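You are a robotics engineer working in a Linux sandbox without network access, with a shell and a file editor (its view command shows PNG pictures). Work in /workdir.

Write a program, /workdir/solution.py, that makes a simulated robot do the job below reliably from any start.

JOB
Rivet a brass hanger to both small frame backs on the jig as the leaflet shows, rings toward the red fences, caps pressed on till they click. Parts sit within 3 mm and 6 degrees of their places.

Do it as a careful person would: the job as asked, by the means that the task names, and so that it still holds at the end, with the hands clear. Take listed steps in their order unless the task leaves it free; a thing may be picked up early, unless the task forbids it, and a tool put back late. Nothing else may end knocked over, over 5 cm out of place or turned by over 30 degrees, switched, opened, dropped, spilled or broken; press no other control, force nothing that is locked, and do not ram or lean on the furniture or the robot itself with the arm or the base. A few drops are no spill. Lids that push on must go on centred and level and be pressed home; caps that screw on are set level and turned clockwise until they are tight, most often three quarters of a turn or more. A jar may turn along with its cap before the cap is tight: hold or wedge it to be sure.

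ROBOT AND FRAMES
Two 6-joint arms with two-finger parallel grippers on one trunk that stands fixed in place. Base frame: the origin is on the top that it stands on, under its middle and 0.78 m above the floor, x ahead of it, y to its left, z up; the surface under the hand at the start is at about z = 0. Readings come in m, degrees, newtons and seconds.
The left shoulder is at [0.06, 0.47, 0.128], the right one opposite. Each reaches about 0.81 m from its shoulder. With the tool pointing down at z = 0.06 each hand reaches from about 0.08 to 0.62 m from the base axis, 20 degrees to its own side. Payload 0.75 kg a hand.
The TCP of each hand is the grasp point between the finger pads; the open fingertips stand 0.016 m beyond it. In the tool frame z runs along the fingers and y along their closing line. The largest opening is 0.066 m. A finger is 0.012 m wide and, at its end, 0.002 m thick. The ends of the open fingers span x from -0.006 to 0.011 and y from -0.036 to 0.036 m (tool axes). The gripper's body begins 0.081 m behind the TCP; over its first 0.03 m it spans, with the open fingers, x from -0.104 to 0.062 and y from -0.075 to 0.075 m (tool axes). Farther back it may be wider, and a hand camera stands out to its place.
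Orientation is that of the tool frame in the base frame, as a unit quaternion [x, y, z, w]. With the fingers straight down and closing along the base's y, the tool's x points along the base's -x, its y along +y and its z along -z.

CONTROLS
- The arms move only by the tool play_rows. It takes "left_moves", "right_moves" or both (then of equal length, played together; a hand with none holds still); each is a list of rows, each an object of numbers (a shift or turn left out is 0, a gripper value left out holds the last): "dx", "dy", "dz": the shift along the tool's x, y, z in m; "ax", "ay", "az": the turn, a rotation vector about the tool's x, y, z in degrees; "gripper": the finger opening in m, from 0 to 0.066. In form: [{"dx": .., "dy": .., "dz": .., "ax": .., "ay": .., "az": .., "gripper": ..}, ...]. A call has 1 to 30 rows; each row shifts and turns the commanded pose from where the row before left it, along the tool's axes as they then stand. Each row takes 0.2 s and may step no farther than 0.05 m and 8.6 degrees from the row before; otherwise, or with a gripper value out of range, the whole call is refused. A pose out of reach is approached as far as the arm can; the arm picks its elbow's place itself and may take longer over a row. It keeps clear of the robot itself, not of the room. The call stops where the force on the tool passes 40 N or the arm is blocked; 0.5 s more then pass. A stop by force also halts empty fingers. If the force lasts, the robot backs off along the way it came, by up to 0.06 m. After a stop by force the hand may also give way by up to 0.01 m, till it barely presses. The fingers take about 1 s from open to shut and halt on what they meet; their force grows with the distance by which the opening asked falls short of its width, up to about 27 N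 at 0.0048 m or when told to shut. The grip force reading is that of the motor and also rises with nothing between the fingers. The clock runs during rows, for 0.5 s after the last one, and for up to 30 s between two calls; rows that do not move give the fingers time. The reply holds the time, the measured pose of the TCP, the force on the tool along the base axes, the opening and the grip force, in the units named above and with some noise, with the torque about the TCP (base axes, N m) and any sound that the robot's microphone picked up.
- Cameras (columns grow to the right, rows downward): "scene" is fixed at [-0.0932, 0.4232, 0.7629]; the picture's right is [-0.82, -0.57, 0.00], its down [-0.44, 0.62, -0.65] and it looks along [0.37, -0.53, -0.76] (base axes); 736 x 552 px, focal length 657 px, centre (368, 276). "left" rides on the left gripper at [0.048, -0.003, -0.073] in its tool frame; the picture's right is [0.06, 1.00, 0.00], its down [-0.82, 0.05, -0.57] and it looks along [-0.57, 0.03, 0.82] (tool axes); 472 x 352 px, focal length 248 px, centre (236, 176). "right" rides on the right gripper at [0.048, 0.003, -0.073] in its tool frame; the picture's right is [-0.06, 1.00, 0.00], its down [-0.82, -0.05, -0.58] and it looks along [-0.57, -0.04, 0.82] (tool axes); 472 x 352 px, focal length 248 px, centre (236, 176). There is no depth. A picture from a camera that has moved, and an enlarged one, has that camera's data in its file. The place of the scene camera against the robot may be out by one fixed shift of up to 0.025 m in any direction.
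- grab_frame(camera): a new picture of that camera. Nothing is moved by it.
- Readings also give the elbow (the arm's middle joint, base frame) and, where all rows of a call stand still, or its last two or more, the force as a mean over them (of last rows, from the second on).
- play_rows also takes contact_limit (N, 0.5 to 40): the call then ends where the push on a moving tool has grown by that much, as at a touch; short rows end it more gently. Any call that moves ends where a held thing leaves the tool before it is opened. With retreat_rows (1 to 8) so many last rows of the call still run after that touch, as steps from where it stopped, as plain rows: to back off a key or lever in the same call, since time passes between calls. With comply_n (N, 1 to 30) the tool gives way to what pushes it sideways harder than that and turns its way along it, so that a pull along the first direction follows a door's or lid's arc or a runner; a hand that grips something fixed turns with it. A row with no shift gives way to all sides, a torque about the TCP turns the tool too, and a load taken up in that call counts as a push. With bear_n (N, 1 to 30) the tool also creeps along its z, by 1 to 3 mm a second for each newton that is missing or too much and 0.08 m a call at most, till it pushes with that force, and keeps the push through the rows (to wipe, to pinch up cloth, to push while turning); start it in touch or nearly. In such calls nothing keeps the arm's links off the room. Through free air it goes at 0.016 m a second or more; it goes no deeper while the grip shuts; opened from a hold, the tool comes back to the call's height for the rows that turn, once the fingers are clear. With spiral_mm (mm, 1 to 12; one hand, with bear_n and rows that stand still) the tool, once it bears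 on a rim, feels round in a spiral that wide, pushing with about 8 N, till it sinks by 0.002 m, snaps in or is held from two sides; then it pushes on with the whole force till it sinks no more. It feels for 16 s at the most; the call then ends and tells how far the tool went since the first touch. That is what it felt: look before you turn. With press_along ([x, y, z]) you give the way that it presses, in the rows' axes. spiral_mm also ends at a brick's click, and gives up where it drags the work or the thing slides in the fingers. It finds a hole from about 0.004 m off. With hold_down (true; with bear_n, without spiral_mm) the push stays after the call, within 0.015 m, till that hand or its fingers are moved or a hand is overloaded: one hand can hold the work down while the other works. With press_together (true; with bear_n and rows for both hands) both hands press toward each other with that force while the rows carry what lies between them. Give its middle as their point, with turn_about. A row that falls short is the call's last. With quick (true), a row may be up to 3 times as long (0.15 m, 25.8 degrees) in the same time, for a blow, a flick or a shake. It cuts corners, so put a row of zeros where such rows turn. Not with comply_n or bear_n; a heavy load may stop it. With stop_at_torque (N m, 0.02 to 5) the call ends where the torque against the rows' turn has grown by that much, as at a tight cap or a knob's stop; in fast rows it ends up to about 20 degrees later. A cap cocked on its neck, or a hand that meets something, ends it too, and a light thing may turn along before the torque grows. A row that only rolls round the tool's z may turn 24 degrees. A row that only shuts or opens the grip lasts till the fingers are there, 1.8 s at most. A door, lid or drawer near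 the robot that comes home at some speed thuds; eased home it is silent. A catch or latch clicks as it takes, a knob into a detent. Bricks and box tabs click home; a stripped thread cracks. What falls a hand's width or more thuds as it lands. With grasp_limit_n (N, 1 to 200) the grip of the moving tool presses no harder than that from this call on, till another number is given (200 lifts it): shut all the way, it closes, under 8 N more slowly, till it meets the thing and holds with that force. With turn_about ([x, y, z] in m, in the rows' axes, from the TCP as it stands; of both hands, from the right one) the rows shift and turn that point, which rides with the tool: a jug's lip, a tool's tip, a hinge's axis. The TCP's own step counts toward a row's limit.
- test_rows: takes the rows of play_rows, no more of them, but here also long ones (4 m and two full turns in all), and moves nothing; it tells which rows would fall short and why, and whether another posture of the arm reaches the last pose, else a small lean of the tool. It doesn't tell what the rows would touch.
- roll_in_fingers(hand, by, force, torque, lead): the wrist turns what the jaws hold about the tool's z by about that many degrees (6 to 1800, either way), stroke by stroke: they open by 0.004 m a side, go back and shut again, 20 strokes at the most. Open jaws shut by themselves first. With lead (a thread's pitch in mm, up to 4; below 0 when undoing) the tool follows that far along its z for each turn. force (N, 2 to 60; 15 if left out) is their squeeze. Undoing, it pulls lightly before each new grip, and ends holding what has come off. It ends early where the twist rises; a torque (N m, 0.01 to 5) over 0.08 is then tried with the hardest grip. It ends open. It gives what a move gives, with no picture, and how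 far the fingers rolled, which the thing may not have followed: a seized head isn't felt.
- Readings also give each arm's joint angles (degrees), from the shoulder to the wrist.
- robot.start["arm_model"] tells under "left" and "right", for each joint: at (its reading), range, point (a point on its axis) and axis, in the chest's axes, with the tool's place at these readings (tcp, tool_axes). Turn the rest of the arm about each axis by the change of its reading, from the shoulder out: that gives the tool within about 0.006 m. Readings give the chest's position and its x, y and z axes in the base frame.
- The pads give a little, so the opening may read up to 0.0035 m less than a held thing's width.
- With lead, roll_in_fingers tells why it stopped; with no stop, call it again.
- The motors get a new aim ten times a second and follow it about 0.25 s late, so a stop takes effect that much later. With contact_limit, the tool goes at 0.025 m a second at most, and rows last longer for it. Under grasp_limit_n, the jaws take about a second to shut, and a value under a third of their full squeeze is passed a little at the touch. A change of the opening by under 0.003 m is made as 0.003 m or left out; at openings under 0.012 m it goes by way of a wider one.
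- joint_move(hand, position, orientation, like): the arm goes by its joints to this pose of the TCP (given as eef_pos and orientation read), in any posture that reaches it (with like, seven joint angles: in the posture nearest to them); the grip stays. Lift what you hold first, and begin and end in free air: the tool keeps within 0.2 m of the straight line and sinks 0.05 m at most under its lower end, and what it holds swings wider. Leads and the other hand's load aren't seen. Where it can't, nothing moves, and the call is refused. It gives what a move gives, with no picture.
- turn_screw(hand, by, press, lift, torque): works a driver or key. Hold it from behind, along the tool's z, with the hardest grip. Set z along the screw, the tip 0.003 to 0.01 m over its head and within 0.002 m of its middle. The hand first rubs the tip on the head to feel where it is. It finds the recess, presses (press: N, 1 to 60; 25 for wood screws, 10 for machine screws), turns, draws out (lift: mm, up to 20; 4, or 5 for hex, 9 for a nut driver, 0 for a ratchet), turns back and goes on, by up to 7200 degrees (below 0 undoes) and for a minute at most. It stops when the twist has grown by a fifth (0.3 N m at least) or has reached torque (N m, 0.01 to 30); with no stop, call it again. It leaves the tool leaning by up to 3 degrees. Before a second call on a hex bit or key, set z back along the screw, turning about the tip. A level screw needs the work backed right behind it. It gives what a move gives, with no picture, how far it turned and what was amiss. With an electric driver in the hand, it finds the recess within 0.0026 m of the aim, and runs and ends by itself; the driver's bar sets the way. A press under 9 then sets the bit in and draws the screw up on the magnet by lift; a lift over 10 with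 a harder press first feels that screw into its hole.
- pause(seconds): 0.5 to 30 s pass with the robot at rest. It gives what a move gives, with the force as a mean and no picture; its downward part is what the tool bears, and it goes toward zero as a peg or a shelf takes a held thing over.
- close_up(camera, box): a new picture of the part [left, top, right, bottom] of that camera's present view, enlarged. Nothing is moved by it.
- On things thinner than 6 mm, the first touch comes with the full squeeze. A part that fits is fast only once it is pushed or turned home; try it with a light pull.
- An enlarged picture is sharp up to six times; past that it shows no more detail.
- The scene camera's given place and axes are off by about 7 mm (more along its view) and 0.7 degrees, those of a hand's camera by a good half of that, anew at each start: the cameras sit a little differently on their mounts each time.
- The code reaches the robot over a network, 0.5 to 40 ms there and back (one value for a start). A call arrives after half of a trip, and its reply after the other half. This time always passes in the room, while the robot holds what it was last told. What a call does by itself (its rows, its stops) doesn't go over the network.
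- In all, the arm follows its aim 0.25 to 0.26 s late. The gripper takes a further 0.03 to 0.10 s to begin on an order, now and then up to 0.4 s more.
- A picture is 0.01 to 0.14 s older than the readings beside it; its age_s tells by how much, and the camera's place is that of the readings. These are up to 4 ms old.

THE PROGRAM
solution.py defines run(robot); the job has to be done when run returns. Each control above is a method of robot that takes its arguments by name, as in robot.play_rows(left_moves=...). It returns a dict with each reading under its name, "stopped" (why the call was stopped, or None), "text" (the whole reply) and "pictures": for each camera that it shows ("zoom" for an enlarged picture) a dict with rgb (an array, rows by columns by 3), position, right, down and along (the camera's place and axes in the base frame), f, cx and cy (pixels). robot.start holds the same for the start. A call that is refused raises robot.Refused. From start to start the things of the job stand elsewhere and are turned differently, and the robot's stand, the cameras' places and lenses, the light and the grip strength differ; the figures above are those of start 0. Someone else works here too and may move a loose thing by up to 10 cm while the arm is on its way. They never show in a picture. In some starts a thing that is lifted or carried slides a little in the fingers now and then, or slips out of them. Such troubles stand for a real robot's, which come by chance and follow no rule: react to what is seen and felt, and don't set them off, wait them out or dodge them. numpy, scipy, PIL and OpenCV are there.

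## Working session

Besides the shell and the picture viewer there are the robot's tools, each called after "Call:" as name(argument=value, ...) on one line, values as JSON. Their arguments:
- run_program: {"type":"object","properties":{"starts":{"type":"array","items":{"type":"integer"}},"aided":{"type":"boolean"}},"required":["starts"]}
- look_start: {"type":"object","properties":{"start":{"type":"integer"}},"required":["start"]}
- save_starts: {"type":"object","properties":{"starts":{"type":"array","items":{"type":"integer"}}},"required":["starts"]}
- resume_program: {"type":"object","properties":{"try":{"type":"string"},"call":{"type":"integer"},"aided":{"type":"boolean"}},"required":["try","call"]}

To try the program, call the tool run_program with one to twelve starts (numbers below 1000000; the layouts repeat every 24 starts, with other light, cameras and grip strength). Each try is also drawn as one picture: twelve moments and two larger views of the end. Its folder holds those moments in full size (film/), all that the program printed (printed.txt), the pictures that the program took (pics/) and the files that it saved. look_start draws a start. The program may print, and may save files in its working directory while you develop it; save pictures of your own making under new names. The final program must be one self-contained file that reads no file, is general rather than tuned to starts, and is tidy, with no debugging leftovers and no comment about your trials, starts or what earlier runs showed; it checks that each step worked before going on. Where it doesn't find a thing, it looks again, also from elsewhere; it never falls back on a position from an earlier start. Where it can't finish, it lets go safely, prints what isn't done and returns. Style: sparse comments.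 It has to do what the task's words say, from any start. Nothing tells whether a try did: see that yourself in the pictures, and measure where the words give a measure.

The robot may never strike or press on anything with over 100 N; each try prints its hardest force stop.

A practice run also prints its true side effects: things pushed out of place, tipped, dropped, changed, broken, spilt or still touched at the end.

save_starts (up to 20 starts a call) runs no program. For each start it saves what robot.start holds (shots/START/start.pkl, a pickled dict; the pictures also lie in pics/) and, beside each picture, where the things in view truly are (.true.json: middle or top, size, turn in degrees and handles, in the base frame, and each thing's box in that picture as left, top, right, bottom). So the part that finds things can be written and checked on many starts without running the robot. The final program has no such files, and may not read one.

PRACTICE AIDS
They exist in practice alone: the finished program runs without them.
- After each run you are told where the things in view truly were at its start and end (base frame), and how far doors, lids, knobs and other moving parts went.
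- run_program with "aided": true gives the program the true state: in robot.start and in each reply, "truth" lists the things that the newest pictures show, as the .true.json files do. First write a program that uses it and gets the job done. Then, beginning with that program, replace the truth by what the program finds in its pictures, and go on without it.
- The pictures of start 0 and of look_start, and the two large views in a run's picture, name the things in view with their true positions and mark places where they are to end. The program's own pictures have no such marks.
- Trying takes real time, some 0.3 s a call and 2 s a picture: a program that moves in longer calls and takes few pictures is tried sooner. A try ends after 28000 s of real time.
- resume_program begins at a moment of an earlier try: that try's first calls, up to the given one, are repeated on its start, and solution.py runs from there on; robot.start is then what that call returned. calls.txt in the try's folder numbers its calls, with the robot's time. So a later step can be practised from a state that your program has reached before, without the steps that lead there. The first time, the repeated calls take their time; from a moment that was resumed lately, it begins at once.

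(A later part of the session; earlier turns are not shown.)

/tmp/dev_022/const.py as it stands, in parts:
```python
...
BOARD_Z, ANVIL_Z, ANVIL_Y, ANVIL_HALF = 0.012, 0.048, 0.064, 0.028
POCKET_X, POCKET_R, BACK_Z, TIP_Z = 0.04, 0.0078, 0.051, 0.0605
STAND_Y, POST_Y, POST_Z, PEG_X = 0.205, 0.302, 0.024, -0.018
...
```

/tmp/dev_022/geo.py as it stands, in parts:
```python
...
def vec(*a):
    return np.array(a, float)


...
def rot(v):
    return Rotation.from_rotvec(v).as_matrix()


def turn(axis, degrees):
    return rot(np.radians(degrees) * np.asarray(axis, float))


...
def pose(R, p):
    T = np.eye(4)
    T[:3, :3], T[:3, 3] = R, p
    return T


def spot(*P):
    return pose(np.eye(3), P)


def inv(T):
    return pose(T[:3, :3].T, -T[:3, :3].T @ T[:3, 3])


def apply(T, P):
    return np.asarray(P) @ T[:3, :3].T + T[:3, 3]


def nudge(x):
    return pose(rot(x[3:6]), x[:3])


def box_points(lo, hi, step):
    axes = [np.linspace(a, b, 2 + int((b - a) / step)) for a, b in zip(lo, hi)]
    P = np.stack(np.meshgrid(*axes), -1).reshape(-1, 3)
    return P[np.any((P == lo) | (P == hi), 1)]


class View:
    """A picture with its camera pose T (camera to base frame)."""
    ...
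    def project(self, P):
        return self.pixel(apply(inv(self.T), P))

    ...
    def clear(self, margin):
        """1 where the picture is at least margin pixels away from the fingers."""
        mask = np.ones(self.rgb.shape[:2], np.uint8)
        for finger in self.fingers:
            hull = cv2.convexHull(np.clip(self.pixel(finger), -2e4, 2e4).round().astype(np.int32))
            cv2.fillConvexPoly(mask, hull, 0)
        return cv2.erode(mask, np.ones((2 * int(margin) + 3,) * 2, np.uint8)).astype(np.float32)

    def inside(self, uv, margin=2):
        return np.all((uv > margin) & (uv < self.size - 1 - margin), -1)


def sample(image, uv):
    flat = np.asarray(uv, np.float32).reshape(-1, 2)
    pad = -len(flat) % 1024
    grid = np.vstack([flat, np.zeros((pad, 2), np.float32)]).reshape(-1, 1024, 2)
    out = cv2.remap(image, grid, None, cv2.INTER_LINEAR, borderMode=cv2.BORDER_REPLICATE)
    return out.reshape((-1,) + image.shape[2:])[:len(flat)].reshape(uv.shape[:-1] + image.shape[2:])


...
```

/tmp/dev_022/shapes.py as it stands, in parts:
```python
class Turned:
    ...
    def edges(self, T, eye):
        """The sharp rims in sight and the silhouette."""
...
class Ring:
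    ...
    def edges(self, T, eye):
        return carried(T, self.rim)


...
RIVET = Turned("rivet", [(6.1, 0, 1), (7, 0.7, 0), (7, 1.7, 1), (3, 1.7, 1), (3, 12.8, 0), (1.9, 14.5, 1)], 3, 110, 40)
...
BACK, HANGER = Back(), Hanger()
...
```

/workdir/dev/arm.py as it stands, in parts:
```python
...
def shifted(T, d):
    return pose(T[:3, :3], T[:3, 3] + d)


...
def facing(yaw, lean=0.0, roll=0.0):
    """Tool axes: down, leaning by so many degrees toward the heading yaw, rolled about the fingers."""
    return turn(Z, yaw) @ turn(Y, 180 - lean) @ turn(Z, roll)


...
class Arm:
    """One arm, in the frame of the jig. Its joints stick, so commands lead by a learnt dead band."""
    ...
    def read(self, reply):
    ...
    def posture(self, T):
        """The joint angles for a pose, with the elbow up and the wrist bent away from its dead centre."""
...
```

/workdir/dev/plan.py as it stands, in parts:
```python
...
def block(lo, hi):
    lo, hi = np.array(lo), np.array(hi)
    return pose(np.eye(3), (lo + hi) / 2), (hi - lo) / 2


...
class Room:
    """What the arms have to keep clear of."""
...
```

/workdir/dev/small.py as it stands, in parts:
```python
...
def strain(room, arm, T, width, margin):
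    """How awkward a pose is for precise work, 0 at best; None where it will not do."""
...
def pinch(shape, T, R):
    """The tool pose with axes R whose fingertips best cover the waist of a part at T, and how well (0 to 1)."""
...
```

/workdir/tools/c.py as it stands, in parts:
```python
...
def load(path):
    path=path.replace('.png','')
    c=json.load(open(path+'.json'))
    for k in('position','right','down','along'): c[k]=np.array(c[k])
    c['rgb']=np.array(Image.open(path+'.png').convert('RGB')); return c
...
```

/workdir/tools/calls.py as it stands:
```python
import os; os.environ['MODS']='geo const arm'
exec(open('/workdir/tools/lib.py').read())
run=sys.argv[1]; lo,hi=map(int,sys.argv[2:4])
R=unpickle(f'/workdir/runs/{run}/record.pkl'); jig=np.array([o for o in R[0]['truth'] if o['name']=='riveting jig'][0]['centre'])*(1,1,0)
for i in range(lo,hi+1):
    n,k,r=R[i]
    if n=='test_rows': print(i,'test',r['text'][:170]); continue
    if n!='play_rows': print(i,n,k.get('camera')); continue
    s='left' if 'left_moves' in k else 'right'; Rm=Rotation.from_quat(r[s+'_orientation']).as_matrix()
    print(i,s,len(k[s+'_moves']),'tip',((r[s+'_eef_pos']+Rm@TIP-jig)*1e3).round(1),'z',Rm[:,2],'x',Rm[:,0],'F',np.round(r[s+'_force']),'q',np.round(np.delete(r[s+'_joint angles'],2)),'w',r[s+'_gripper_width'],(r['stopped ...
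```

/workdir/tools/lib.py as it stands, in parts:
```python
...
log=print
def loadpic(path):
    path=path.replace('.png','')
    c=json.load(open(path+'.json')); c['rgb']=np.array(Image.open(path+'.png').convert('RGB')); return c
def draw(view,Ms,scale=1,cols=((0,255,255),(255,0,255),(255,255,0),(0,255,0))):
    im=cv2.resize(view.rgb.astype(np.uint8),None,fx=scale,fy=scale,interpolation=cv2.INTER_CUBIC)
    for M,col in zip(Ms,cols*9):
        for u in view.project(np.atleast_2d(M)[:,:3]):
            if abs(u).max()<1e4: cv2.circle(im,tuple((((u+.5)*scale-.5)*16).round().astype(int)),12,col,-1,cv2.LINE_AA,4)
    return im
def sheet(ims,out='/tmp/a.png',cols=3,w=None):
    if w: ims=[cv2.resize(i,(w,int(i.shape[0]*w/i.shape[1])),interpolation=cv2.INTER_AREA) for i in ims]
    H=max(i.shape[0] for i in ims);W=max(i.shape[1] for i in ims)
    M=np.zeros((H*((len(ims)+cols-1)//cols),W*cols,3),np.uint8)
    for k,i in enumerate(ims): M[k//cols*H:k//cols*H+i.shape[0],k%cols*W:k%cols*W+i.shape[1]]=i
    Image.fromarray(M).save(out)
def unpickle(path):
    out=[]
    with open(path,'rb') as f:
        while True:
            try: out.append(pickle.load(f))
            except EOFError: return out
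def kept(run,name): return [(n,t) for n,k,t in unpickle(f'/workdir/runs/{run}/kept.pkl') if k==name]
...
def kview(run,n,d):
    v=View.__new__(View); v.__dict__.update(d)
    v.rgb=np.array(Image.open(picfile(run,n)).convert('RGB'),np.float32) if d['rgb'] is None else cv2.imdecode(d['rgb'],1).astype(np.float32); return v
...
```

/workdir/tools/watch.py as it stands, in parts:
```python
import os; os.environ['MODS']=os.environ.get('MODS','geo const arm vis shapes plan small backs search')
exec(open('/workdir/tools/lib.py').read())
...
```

View /tmp/a.png

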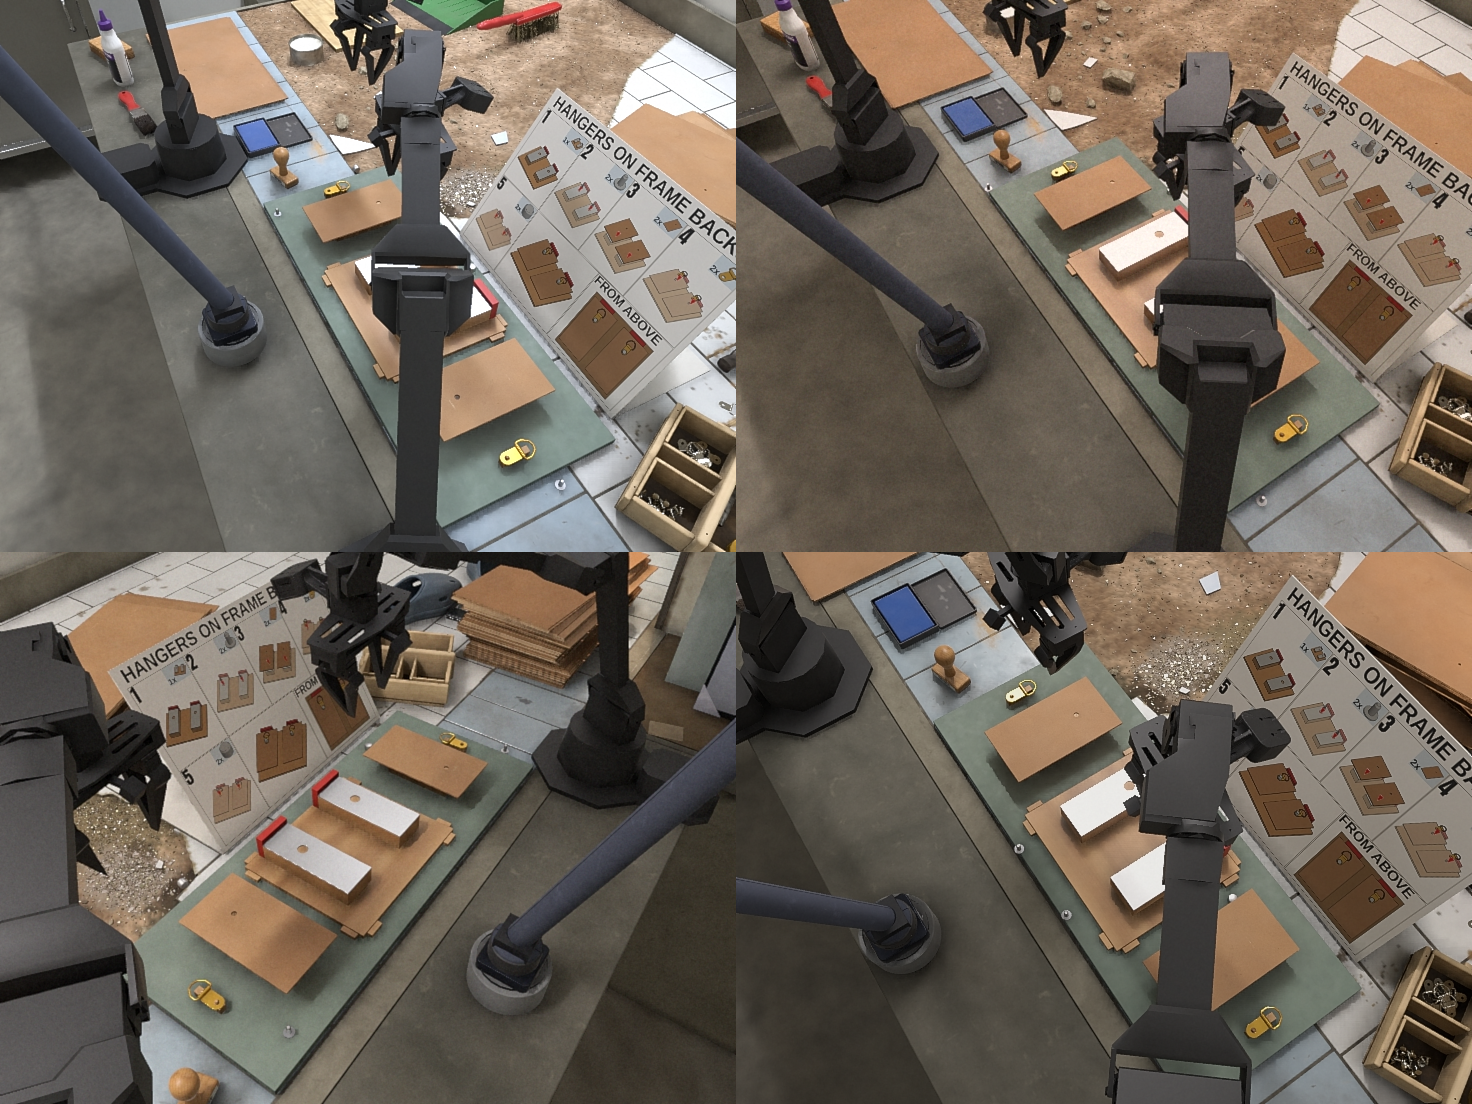

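```bash
cd /workdir; export OMP_NUM_THREADS=1; python3 - <<'E'
import json,glob,numpy as np
A={}
for s in range(24):
    T={}
    for c in ('scene','left','right'):
        d=json.load(open(f'/workdir/shots/{s}/pics/000_{c}.true.json'))
        for o in (d if isinstance(d,list) else d.get('things',d)): T[o['name'],tuple(o['centre'])]=o
    jig=[o for o in T.values() if o['name']=='riveting jig'][0]
    j=np.array(jig['centre'])*(1,1,0)
    for o in T.values():
        if o['name'] not in('press rivet','rivet cap','small frame back','brass hanger'):
            A.setdefault((o['name'],tuple(((np.array(o['centre'])-j)*1e3).round().astype(int).tolist()),tuple(o['size']),o['yaw'],tuple(o['foot_top_z'])),[]).append(s)
for k,v in sorted(A.items()): print(k,len(v))
E
cat > /tmp/mos.py <<'E'
import os; os.environ['MODS']='geo const arm vis shapes plan'
exec(open('/workdir/tools/lib.py').read())
import glob
xs=np.arange(0.32,-0.28,-0.0006); ys=np.arange(0.56,-0.56,-0.0006)
P=np.stack([*np.meshgrid(xs,ys,indexing='ij'),np.zeros((len(xs),len(ys)))],-1)
M=np.zeros(P.shape,np.float32); B=np.full(P.shape[:2],9.)
for run in ('023_start10','023_start13','023_start20'):
    V=kept(run,'scan')
    for n,(d,e) in V[:70]:
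        v=kview(run,n,d)
        uv=v.project(P[::1,::1]); ok=v.inside(uv)&(sample(v.clear(2),uv)>0.5)&(apply(inv(v.T),P)[...,2]>0.05)
        c=np.linalg.norm(P[...,:2]-v.T[:2,3],axis=-1)
        ok&=c<B-0.01
        M[ok]=sample(v.rgb,uv)[ok]; B[ok]=c[ok]
M=M.astype(np.uint8)
for x in np.arange(-0.25,0.31,0.05):
    i=int((0.32-x)/0.0006); M[i,::4]=(255,0,0); cv2.putText(M,f'{x*1e3:.0f}',(2,i-2),0,0.5,(255,255,0),1)
for y in np.arange(-0.55,0.56,0.05):
    i=int((0.56-y)/0.0006); M[::4,i]=(255,0,0); cv2.putText(M,f'{y*1e3:.0f}',(i+2,14),0,0.5,(255,255,0),1)
Image.fromarray(M).save('/tmp/a.png')
E
time python3 /tmp/mos.py
```

```text
('ink pad', (-45, 550, 8), (0.11, 0.144, 0.016), -90.0, (0.0, 0.016)) 11
('mortar crumb', (116, 375, -5), (0.011, 0.006, 0.003), -90.0, (-0.007, -0.004)) 1
('mortar crumb', (152, 262, -4), (0.016, 0.017, 0.006), -101.0, (-0.007, -0.001)) 1
('mortar crumb', (152, 269, -4), (0.016, 0.017, 0.006), -90.0, (-0.007, -0.001)) 22
('mortar lump', (112, 534, 4), (0.058, 0.037, 0.021), -90.0, (-0.007, 0.014)) 12
('mortar lump', (160, 469, -2), (0.028, 0.024, 0.011), -90.0, (-0.007, 0.004)) 11
('mortar lump', (253, 499, 11), (0.085, 0.074, 0.036), -90.0, (-0.007, 0.029)) 2
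('riveting board', (0, 0, 24), (0.68, 0.28, 0.048), -90.0, (0.0, 0.048)) 24
('riveting jig', (0, 0, 35), (0.24, 0.21, 0.046), -90.0, (0.012, 0.058)) 24
('riveting leaflet', (255, -100, 133), (0.42, 0.193, 0.265), -90.0, (0.0, 0.265)) 24
('rubber stamp', (-75, 400, 39), (0.062, 0.032, 0.078), -75.0, (0.0, 0.078)) 23
('split rivet', (133, -425, 12), (0.008, 0.008, 0.01), -136.0, (0.005, 0.019)) 1
('tile shard', (106, 463, -4), (0.083, 0.081, 0.005), -90.0, (-0.007, -0.002)) 24
('tile shard', (227, 177, -4), (0.014, 0.015, 0.005), -90.0, (-0.007, -0.002)) 15
('tile shard', (227, 178, -4), (0.014, 0.015, 0.005), -90.0, (-0.007, -0.002)) 5
real	0m28.702s
user	0m28.843s
sys	0m1.581s
```

View /tmp/a.png

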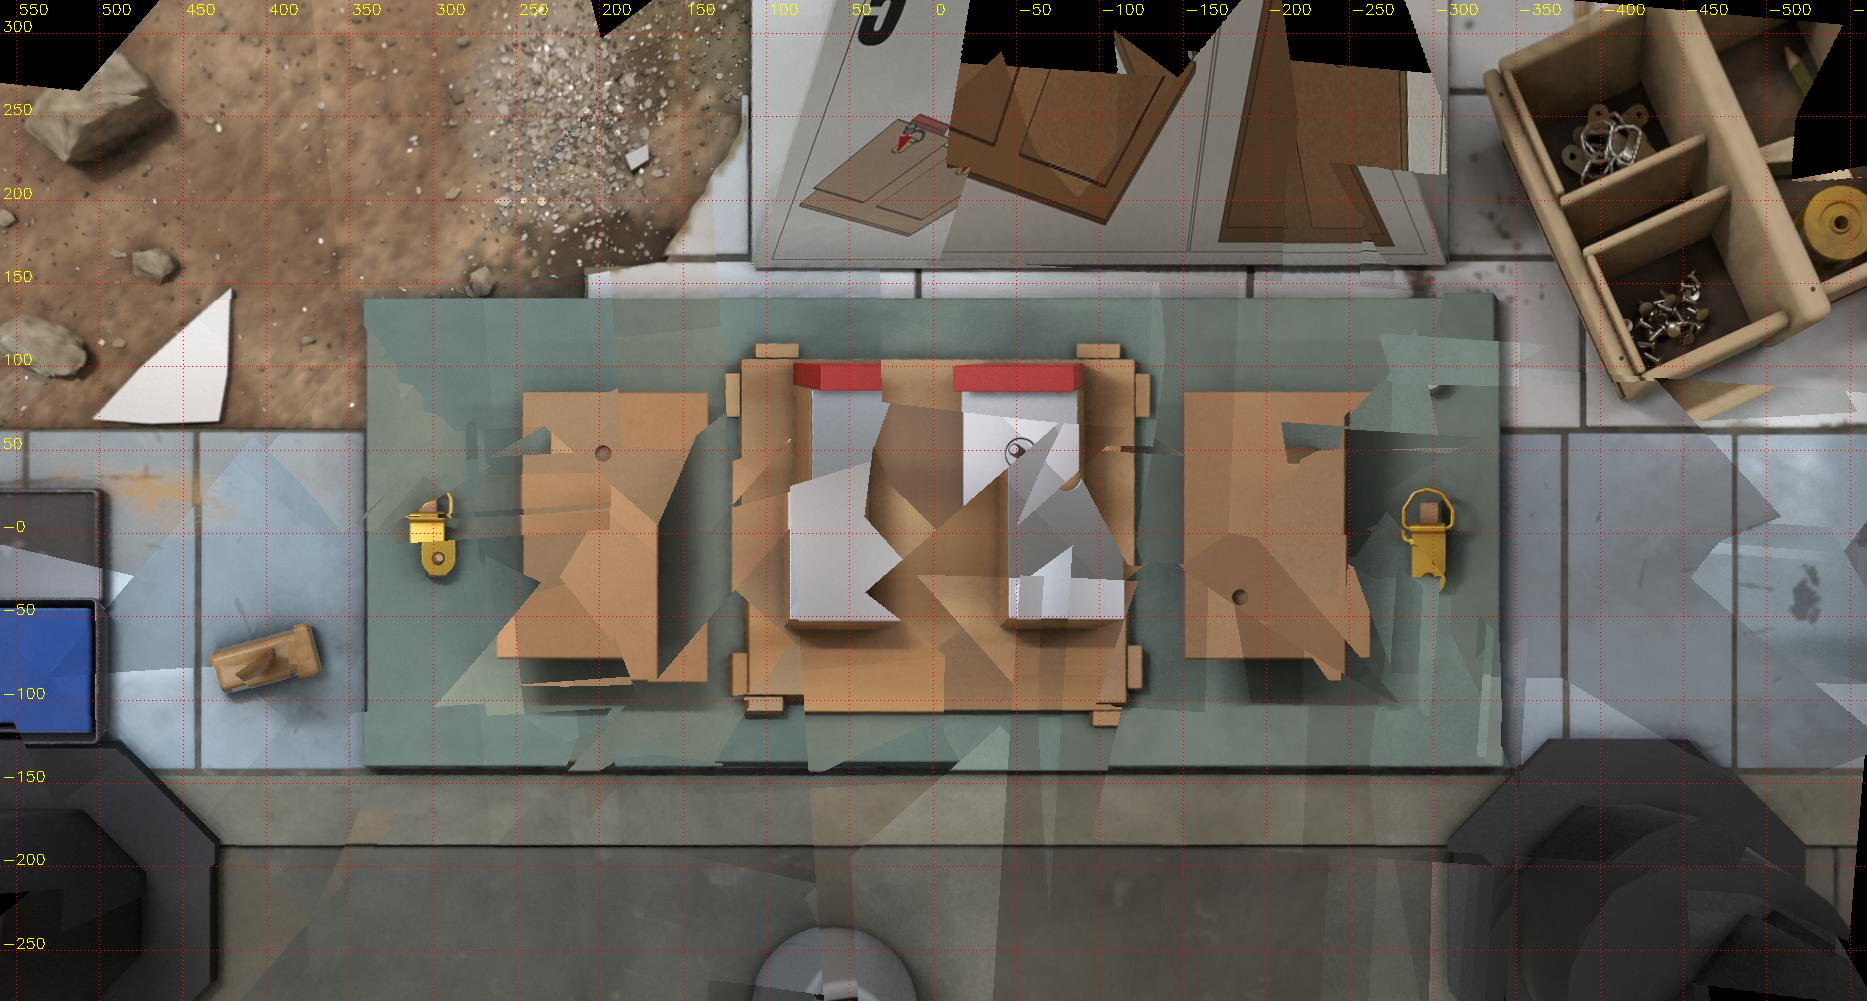

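```bash
cd /workdir; export OMP_NUM_THREADS=1; ls runs | sed 's/_.*//' | uniq -c | tail -8; cat > /tmp/st.py <<'E'
import re,glob,numpy as np
np.set_printoptions(precision=2,suppress=True,linewidth=200)
for run in ('022','023'):
  P={};I={}
  for f in sorted(glob.glob(f'/workdir/runs/{run}_start*/log.txt')):
    L=open(f).read().split('\n')
    for i,l in enumerate(L):
        m=re.search(r'pick (\w+) (\w+) (\d+) .* seen ([\d.-]+)',l)
        if m:
            nxt=' '.join(L[i+1:i+7]); res='gone' if 'no longer' in L[i+1] else 'miss' if 'fingers missed' in nxt else 'ok'
            P.setdefault((m[2],res),[]).append(float(m[4]))
        m=re.search(r'\[(\d+)\] identify (\w+) \[([^\]]*)\] \[[^\]]*\] (\d+) (.*)',l)
        if m:
            s=[float(x) for x in m[3].split()]; t=m[5].split()[0]==m[2]
            pm=re.search(r'\[(\d+)\]',L[i-1]); conf='survey' not in L[i-1] and int(m[1])-int(pm[1])>1
            I.setdefault((m[2],'confirm' if conf else 'survey',t),[]).append(s[0]*(s[0]>=s[-1]))
  print(run)
  for k,v in sorted(P.items()): print('pick',k,np.sort(v))
  for k,v in sorted(I.items()): print('id',k,len(v),np.sort(v)[:14] if k[2] else np.sort(v)[::-1][:14])
E
python3 /tmp/st.py
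cat > /tmp/ff.py <<'E'
import os; os.environ['MODS']='geo const'
exec(open('/workdir/tools/lib.py').read())
import glob
F=[]
for d in sorted(glob.glob('/workdir/runs/023_start*')):
    R=unpickle(d+'/record.pkl'); run=d.split('/')[-1]
    for n,t in kept(run,'learn'):
        r=R[n][2]; s=t[0]
        f=np.array(r.get(f'{s}_mean force',r[f'{s}_force'])); F.append((np.linalg.norm(f),f[2],run,n))
a=np.array([f[0] for f in F]); print(len(a),np.percentile(a,[50,90,99,99.9]))
for f in sorted(F)[::-1]:
    if f[0]>14 and 'start20' not in f[2]: print(np.round(f[:2],1),f[2:])
E
python3 /tmp/ff.py | head -40
```

```text
      6 016
      3 017
      4 018
      4 019
      3 020
      8 021
      6 022
     12 023
022
pick ('cap', 'gone') [0.01]
pick ('cap', 'ok') [0.4  0.48 0.49 0.5  0.52 0.53 0.54 0.55 0.56 0.56 0.56 0.59 0.63 0.67 0.82]
pick ('hanger', 'ok') [0.66 0.66 0.68 0.68 0.68 0.68 0.71 0.73 0.73 0.74]
pick ('rivet', 'gone') [0.02]
pick ('rivet', 'miss') [0.68 0.68 0.69 0.7  0.7  0.7 ]
pick ('rivet', 'ok') [0.33 0.38 0.4  0.41 0.43 0.44 0.51 0.52 0.52 0.67 0.67 0.7  0.71 0.72 0.73 0.75 0.78]
id ('cap', 'confirm', False) 3 [0.35 0.22 0.1 ]
id ('cap', 'confirm', True) 11 [0.4  0.42 0.46 0.48 0.49 0.5  0.5  0.51 0.53 0.61 0.71]
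id ('cap', 'survey', False) 14 [0.76 0.2  0.19 0.18 0.18 0.16 0.16 0.15 0.15 0.15 0.14 0.14 0.12 0.  ]
id ('cap', 'survey', True) 13 [0.43 0.44 0.45 0.45 0.47 0.47 0.48 0.49 0.51 0.54 0.54 0.57 0.58]
id ('rivet', 'confirm', False) 6 [0. 0. 0. 0. 0. 0.]
id ('rivet', 'confirm', True) 23 [0.19 0.22 0.26 0.26 0.28 0.29 0.3  0.31 0.45 0.45 0.48 0.48 0.59 0.73]
id ('rivet', 'survey', False) 57 [0.17 0.17 0.17 0.17 0.16 0.15 0.15 0.15 0.13 0.13 0.12 0.12 0.12 0.12]
id ('rivet', 'survey', True) 22 [0.   0.24 0.36 0.37 0.39 0.44 0.5  0.5  0.5  0.51 0.52 0.52 0.52 0.56]
023
pick ('cap', 'ok') [0.43 0.45 0.46 0.49 0.5  0.5  0.52 0.52 0.52 0.53 0.53 0.53 0.53 0.54 0.56 0.56 0.57 0.59 0.59 0.59 0.6  0.61 0.62 0.63 0.67 0.67]
pick ('hanger', 'ok') [0.58 0.61 0.61 0.61 0.61 0.63 0.64 0.65 0.65 0.65 0.66 0.66 0.67 0.68 0.68 0.68 0.68 0.68 0.68 0.68 0.7  0.7  0.72 0.72 0.74 0.74 0.76]
pick ('rivet', 'gone') [0.01 0.04 0.07]
pick ('rivet', 'miss') [0.74]
pick ('rivet', 'ok') [0.3  0.38 0.4  0.4  0.41 0.48 0.53 0.54 0.55 0.59 0.65 0.68 0.68 0.7  0.71 0.71 0.72 0.72 0.72 0.73 0.73 0.73 0.73 0.74 0.74 0.75 0.77 0.8  0.81]
id ('cap', 'confirm', True) 30 [0.2  0.23 0.23 0.23 0.23 0.23 0.27 0.28 0.28 0.29 0.3  0.31 0.37 0.37]
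id ('cap', 'survey', False) 24 [0.19 0.19 0.18 0.18 0.17 0.17 0.17 0.17 0.17 0.17 0.16 0.16 0.16 0.16]
id ('cap', 'survey', True) 30 [0.34 0.36 0.36 0.37 0.38 0.38 0.4  0.41 0.41 0.42 0.42 0.43 0.43 0.44]
id ('hanger', 'confirm', False) 3 [0.43 0.41 0.41]
id ('hanger', 'confirm', True) 2 [0.41 0.42]
id ('hanger', 'survey', False) 3 [0.55 0.55 0.52]
id ('hanger', 'survey', True) 2 [0.54 0.55]
id ('rivet', 'confirm', False) 253 [0.34 0.24 0.23 0.22 0.21 0.21 0.2  0.19 0.19 0.18 0.18 0.18 0.17 0.17]
id ('rivet', 'confirm', True) 32 [0.22 0.3  0.3  0.34 0.34 0.42 0.45 0.46 0.47 0.47 0.51 0.56 0.57 0.64]
id ('rivet', 'survey', False) 1576 [0.55 0.32 0.32 0.32 0.31 0.31 0.31 0.3  0.3  0.3  0.3  0.3  0.3  0.3 ]
id ('rivet', 'survey', True) 28 [0.33 0.33 0.39 0.39 0.43 0.45 0.46 0.47 0.48 0.49 0.49 0.5  0.51 0.53]
2755 [ 5.4  11.71 28.08 38.52]
[34.7 29.1] ('023_start10', 1173)
[31.8 31.5] ('023_start10', 468)
[24.4 19.6] ('023_start10', 1914)
[20.3 17.2] ('023_start10', 466)
[19.6  1.1] ('023_start19', 130)
[19.3  1.2] ('023_start19', 291)
[18.5  0.9] ('023_start19', 409)
[18.1  1.2] ('023_start19', 424)
[18.   4.2] ('023_start0', 53)
[17.7  0.9] ('023_start19', 406)
[17.4  0.6] ('023_start19', 133)
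[17.2  1. ] ('023_start22', 438)
[17.  5.] ('023_start16', 216)
[16.8  2.2] ('023_start16', 444)
[16.8  1.6] ('023_start10', 1206)
[16.5  0.2] ('023_start0', 358)
[16.4 -4.8] ('023_start10', 1194)
[16.3  2.3] ('023_start16', 49)
[16.2  2.2] ('023_start10', 49)
[16.1  0. ] ('023_start0', 203)
[16.  -3.8] ('023_start14', 409)
[16.   0.2] ('023_start0', 468)
[15.8  0.3] ('023_start19', 288)
[15.8 -4.5] ('023_start0', 62)
[15.8  4.6] ('023_start8', 241)
[15.7  0.3] ('023_start5', 290)
[15.7  0.4] ('023_start5', 407)
[15.7  0.2] ('023_start22', 317)
[15.7 -2.3] ('023_start19', 298)
[15.6  0.5] ('023_start16', 431)
[15.6  0.1] ('023_start14', 290)
[15.5  0.1] ('023_start22', 148)
[15.5  3.5] ('023_start18', 46)
[15.5  1.9] ('023_start14', 49)
[15.4 -5.6] ('023_start0', 232)
[15.4 -4.2] ('023_start10', 55)
[15.3  0.7] ('023_start14', 401)
[15.3 -5.7] ('023_start19', 42)
[15.3 -2.4] ('023_start19', 292)
```

```bash
cd /workdir; export OMP_NUM_THREADS=1; cat >> /tmp/ff.py <<'E'
z=np.array([f[1] for f in F if f[2] not in('023_start20','023_start10')]); print('Z',np.percentile(z,[0,1,50,99,99.9,100]))
E
python3 /tmp/ff.py | tail -1
cat > /tmp/fp.py <<'E'
import os; os.environ['MODS']='geo const arm vis shapes plan'
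exec(open('/workdir/tools/lib.py').read())
import re
ims=[];seen=[]
for run in ('023_start10','023_start13'):
    W={n:t for n,t in kept(run,'watch')}
    C=[]
    for l in open(f'/workdir/runs/{run}/log.txt'):
        m=re.search(r'\[(\d+)\] identify (\w+) \[([^\]]*)\] \[([^\]]*)\] (\d+) (.*)',l)
        if m and m[6].split()[0]!=m[2]:
            s=[float(x) for x in m[3].split()]
            if s[0]>=s[-1] and s[0]>0.19: C.append((s[0],int(m[1]),np.array([float(x) for x in m[4].split()]),m[5]))
    for s,n,P,t in sorted(C,key=lambda c:-c[0]):
        if all(np.linalg.norm(P-Q)>12 for Q in seen):
            seen.append(P); d,(name,T,sc)=W[n]; v=kview(run,n,d)
            im=draw(v,[RIVET.edges(T,v.T[:3,3])[::3]]); cv2.putText(im,f'{run[4:]} {n} {s} {P.round()} t{t}',(3,18),0,0.55,(255,255,0),2); ims.append(im)
print(len(ims)); sheet(ims[:30],cols=6,w=310)
E
python3 /tmp/fp.py
```

```text
Z [-6.43 -5.33 -0.37  3.41  4.6   8.75]
31
```

View /tmp/a.png

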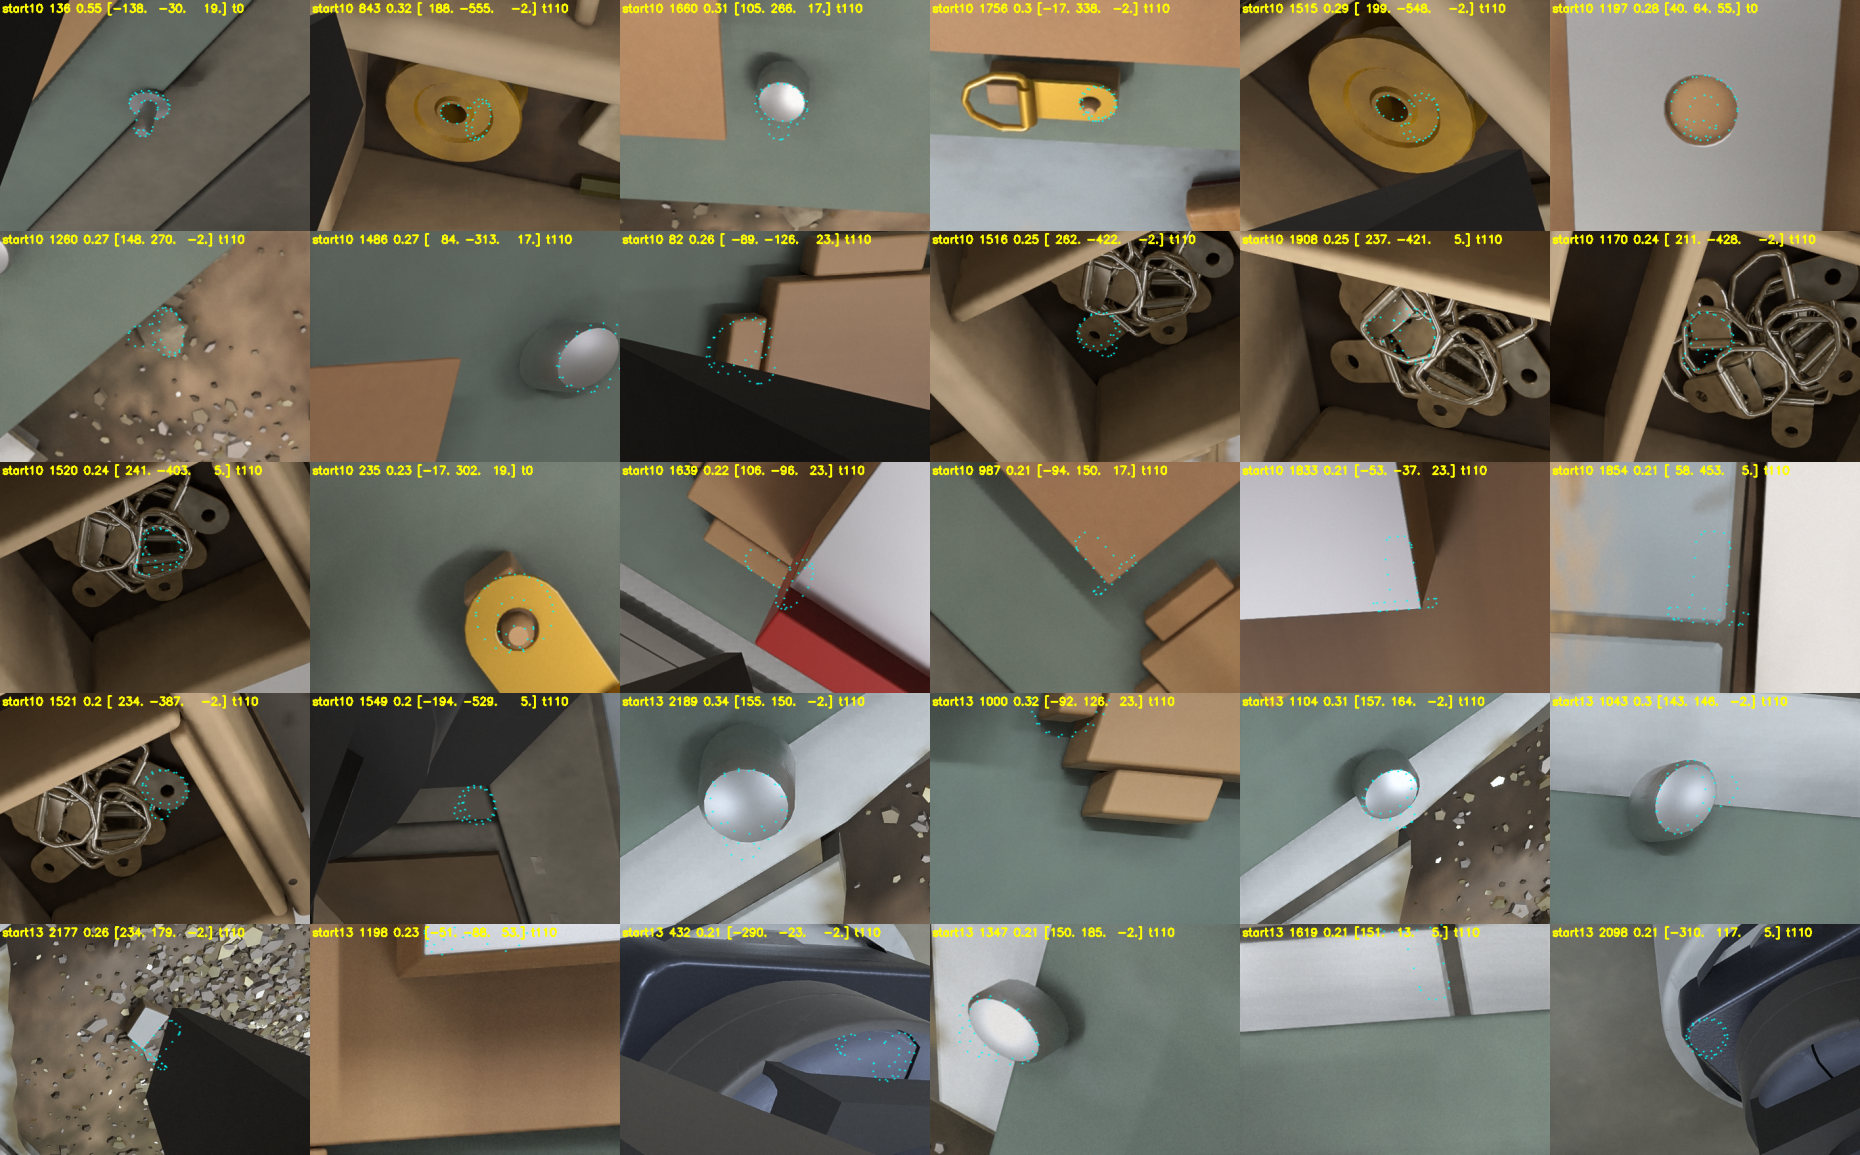

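```bash
cd /workdir; export OMP_NUM_THREADS=1; grep offsets runs/023_start12/log.txt; python3 tools/calls.py 023_start12 333 345; cat > /tmp/t12.py <<'E'
import os; os.environ['MODS']='geo const arm vis shapes plan small backs search'
exec(open('/workdir/tools/lib.py').read())
import re
def calibrated(run):
    s=int(run.split('start')[1])
    class Rb: start=unpickle(f'/workdir/runs/{run}/record.pkl')[0]
    room=Room([Arm(Rb,'left'),Arm(Rb,'right')])
    for l in open(f'/workdir/runs/{run}/log.txt'):
        if 'offsets' in l:
            A=[np.array([float(x) for x in g.split()]) for g in re.findall(r'\[([^\]]*)\]',l)[1:]]
            a=room.arms['right' in l]
            a.offsets=np.radians(A[0]); a.mount=a.given_mount@nudge(np.r_[A[1]/1e3,np.radians(A[2])])
            R=rot(np.radians(A[4])); a.base=pose(R,-R@A[3]/1e3); a.band=np.radians(A[5])
            a.q=a.posture(a.base @ pose(facing(0), (0.26, a.sign * 0.41, 0.22))); a.can=lambda *x:True
    return room
if __name__=='__main__':
  room=calibrated('023_start12')
  for arm in room.arms:
    for lean in (-10,0,10,20,30):
        T=spot(PEG_X,POST_Y,POST_Z); G=pinch(HANGER,T,facing(0,lean))[0]
        D=spot(POCKET_X,ANVIL_Y,TIP_Z)@inv(T)@G
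        q=arm.posture(D); q2=arm.posture(shifted(D,vec(0.017,0,0.018)))
        print(arm.side,lean,strain(room,arm,G,0.029,0.0015),strain(room,arm,D,0.029,0.0003),q if q is None else np.degrees(q),q2 if q2 is None else np.degrees(q2))
E
python3 /tmp/t12.py
```

```text
[35] right offsets [ 0.23 -0.46  0.1  -3.36  0.06  1.47] mount [-5.08  0.25 -7.96] [ 0.25  0.09 -0.11] base [341.24 -66.45   2.64] [-0.18  0.31  0.86] band [0.11 0.59 0.24 0.1  0.09 0.12]
[67] left offsets [ 0.02 -0.25 -0.15  1.63 -1.73  3.34] mount [-1.37  1.99  1.44] [-0.13 -0.31 -0.13] base [338.13 -65.16   1.7 ] [0.26 0.35 0.49] band [0.12 0.4  0.19 0.13 0.09 0.11]
333 left 3 tip [ -3.8 306.6  20. ] z [-0.01  0.04 -1.  ] x [-1.    0.09  0.01] F [-0.  0.  2.] q [ 40.  11. 114.  -2.  56.  36.] w 0.0171 
334 close_up left
335 left 6 tip [ -4.6 305.1  44.3] z [-0.01  0.04 -1.  ] x [-1.    0.08  0.01] F [ 1. -1. -5.] q [ 40.   9. 112.  -2.  61.  37.] w 0.0171 
336 close_up left
337 left 3 tip [ -4.4 304.9  44.7] z [-0.    0.04 -1.  ] x [-1.    0.08  0.01] F [ 1.  0. -5.] q [ 40.   9. 112.  -2.  61.  37.] w 0.0171 
338 test every row is in reach
339 left 14 tip [  1.7 212.7  62.1] z [ 0.01  0.06 -1.  ] x [-1.    0.07 -0.  ] F [ 1. -2.  3.] q [50. 19. 94. -2. 70. 46.] w 0.0171 
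340 left 6 tip [ -2.6 208.4  48.4] z [ 0.    0.05 -1.  ] x [-1.    0.09  0.  ] F [ 1. -0.  2.] q [50. 20. 95. -2. 67. 46.] w 0.0171 
341 left 3 tip [ -3.2 208.2  47.6] z [ 0.    0.04 -1.  ] x [-1.    0.09 -0.  ] F [ 0. -1.  2.] q [50. 20. 95. -2. 67. 46.] w 0.028 
342 left 6 tip [ -3.3 207.9  69.4] z [ 0.01  0.04 -1.  ] x [-1.    0.09 -0.  ] F [ 1. -2. -3.] q [50. 18. 93. -2. 70. 46.] w 0.028 
343 test every row is in reach
344 left 28 tip [58.2 74.7 99. ] z [ 0.    0.05 -1.  ] x [-0.06 -1.   -0.05] F [-8. 11. -3.] q [ 54.  52.  28.  -2. 101. 140.] w 0.0661 
345 close_up left
left -10 None None None None
left 0 None None [54.83 53.29 34.35 -1.73 94.1  50.97] None
left 10 None 0.32073291465728765 [ 57.98  45.57  49.49 -10.32  81.39  55.29] [ 56.53  48.49  40.57 -10.05  87.1   52.94]
left 20 None 0.05444704971029064 [ 61.27  40.86  59.94 -20.29  71.88  62.39] [ 59.71  42.38  53.7  -19.56  75.89  59.29]
left 30 None 0.06290024115436803 [ 64.57  38.08  68.04 -32.05  65.02  72.08] [ 62.92  38.78  63.23 -30.81  67.79  68.27]
right -10 None None None None
right 0 None 0.8246313880268509 [54.07 52.89 35.01  3.25 92.09 53.64] None
right 10 None 0.3210036571442085 [57.26 45.47 49.55 -5.41 79.81 57.98] [55.79 48.3  40.82 -5.15 85.42 55.62]
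right 20 None 0.056761156901323696 [ 60.58  40.9   59.73 -15.41  70.57  65.04] [ 59.01  42.37  53.58 -14.7   74.53  61.94]
right 30 None 0.06510249012212907 [ 63.91  38.2   67.67 -27.1   63.93  74.6 ] [ 62.24  38.87  62.91 -25.91  66.66  70.81]
```

```bash
cd /workdir; export OMP_NUM_THREADS=1; cat > /tmp/t3.py <<'E'
import os; os.environ['MODS']='geo const arm vis shapes plan'
exec(open('/workdir/tools/lib.py').read())
ims=[]
def wire(s):
    T,h=s; P=box_points(-h,h,0.004); return apply(T,P[(np.abs(np.abs(P)-h)<1e-9).sum(1)>=2])
for s,jx in ((3,0.285),(12,0.335)):
    v=View(loadpic(f'/workdir/shots/{s}/pics/000_scene')); v.T=spot(-jx,0.06,0)@v.T
    S=[block((-0.14, -0.34, 0), (0.14, 0.34, BOARD_Z)),(pose(turn(Z,25.6),(0.195,-0.463,0.035)),vec(0.08,0.092,0.035)),block((-0.15,-0.85,0),(0.16,-0.6,0.1)),block((-0.125,0.49,0),(0.3,0.7,0.03))]
    ims.append(draw(v,[wire(x) for x in S],2))
sheet(ims,cols=1)
E
python3 /tmp/t3.py
```

```text
(no output)
```

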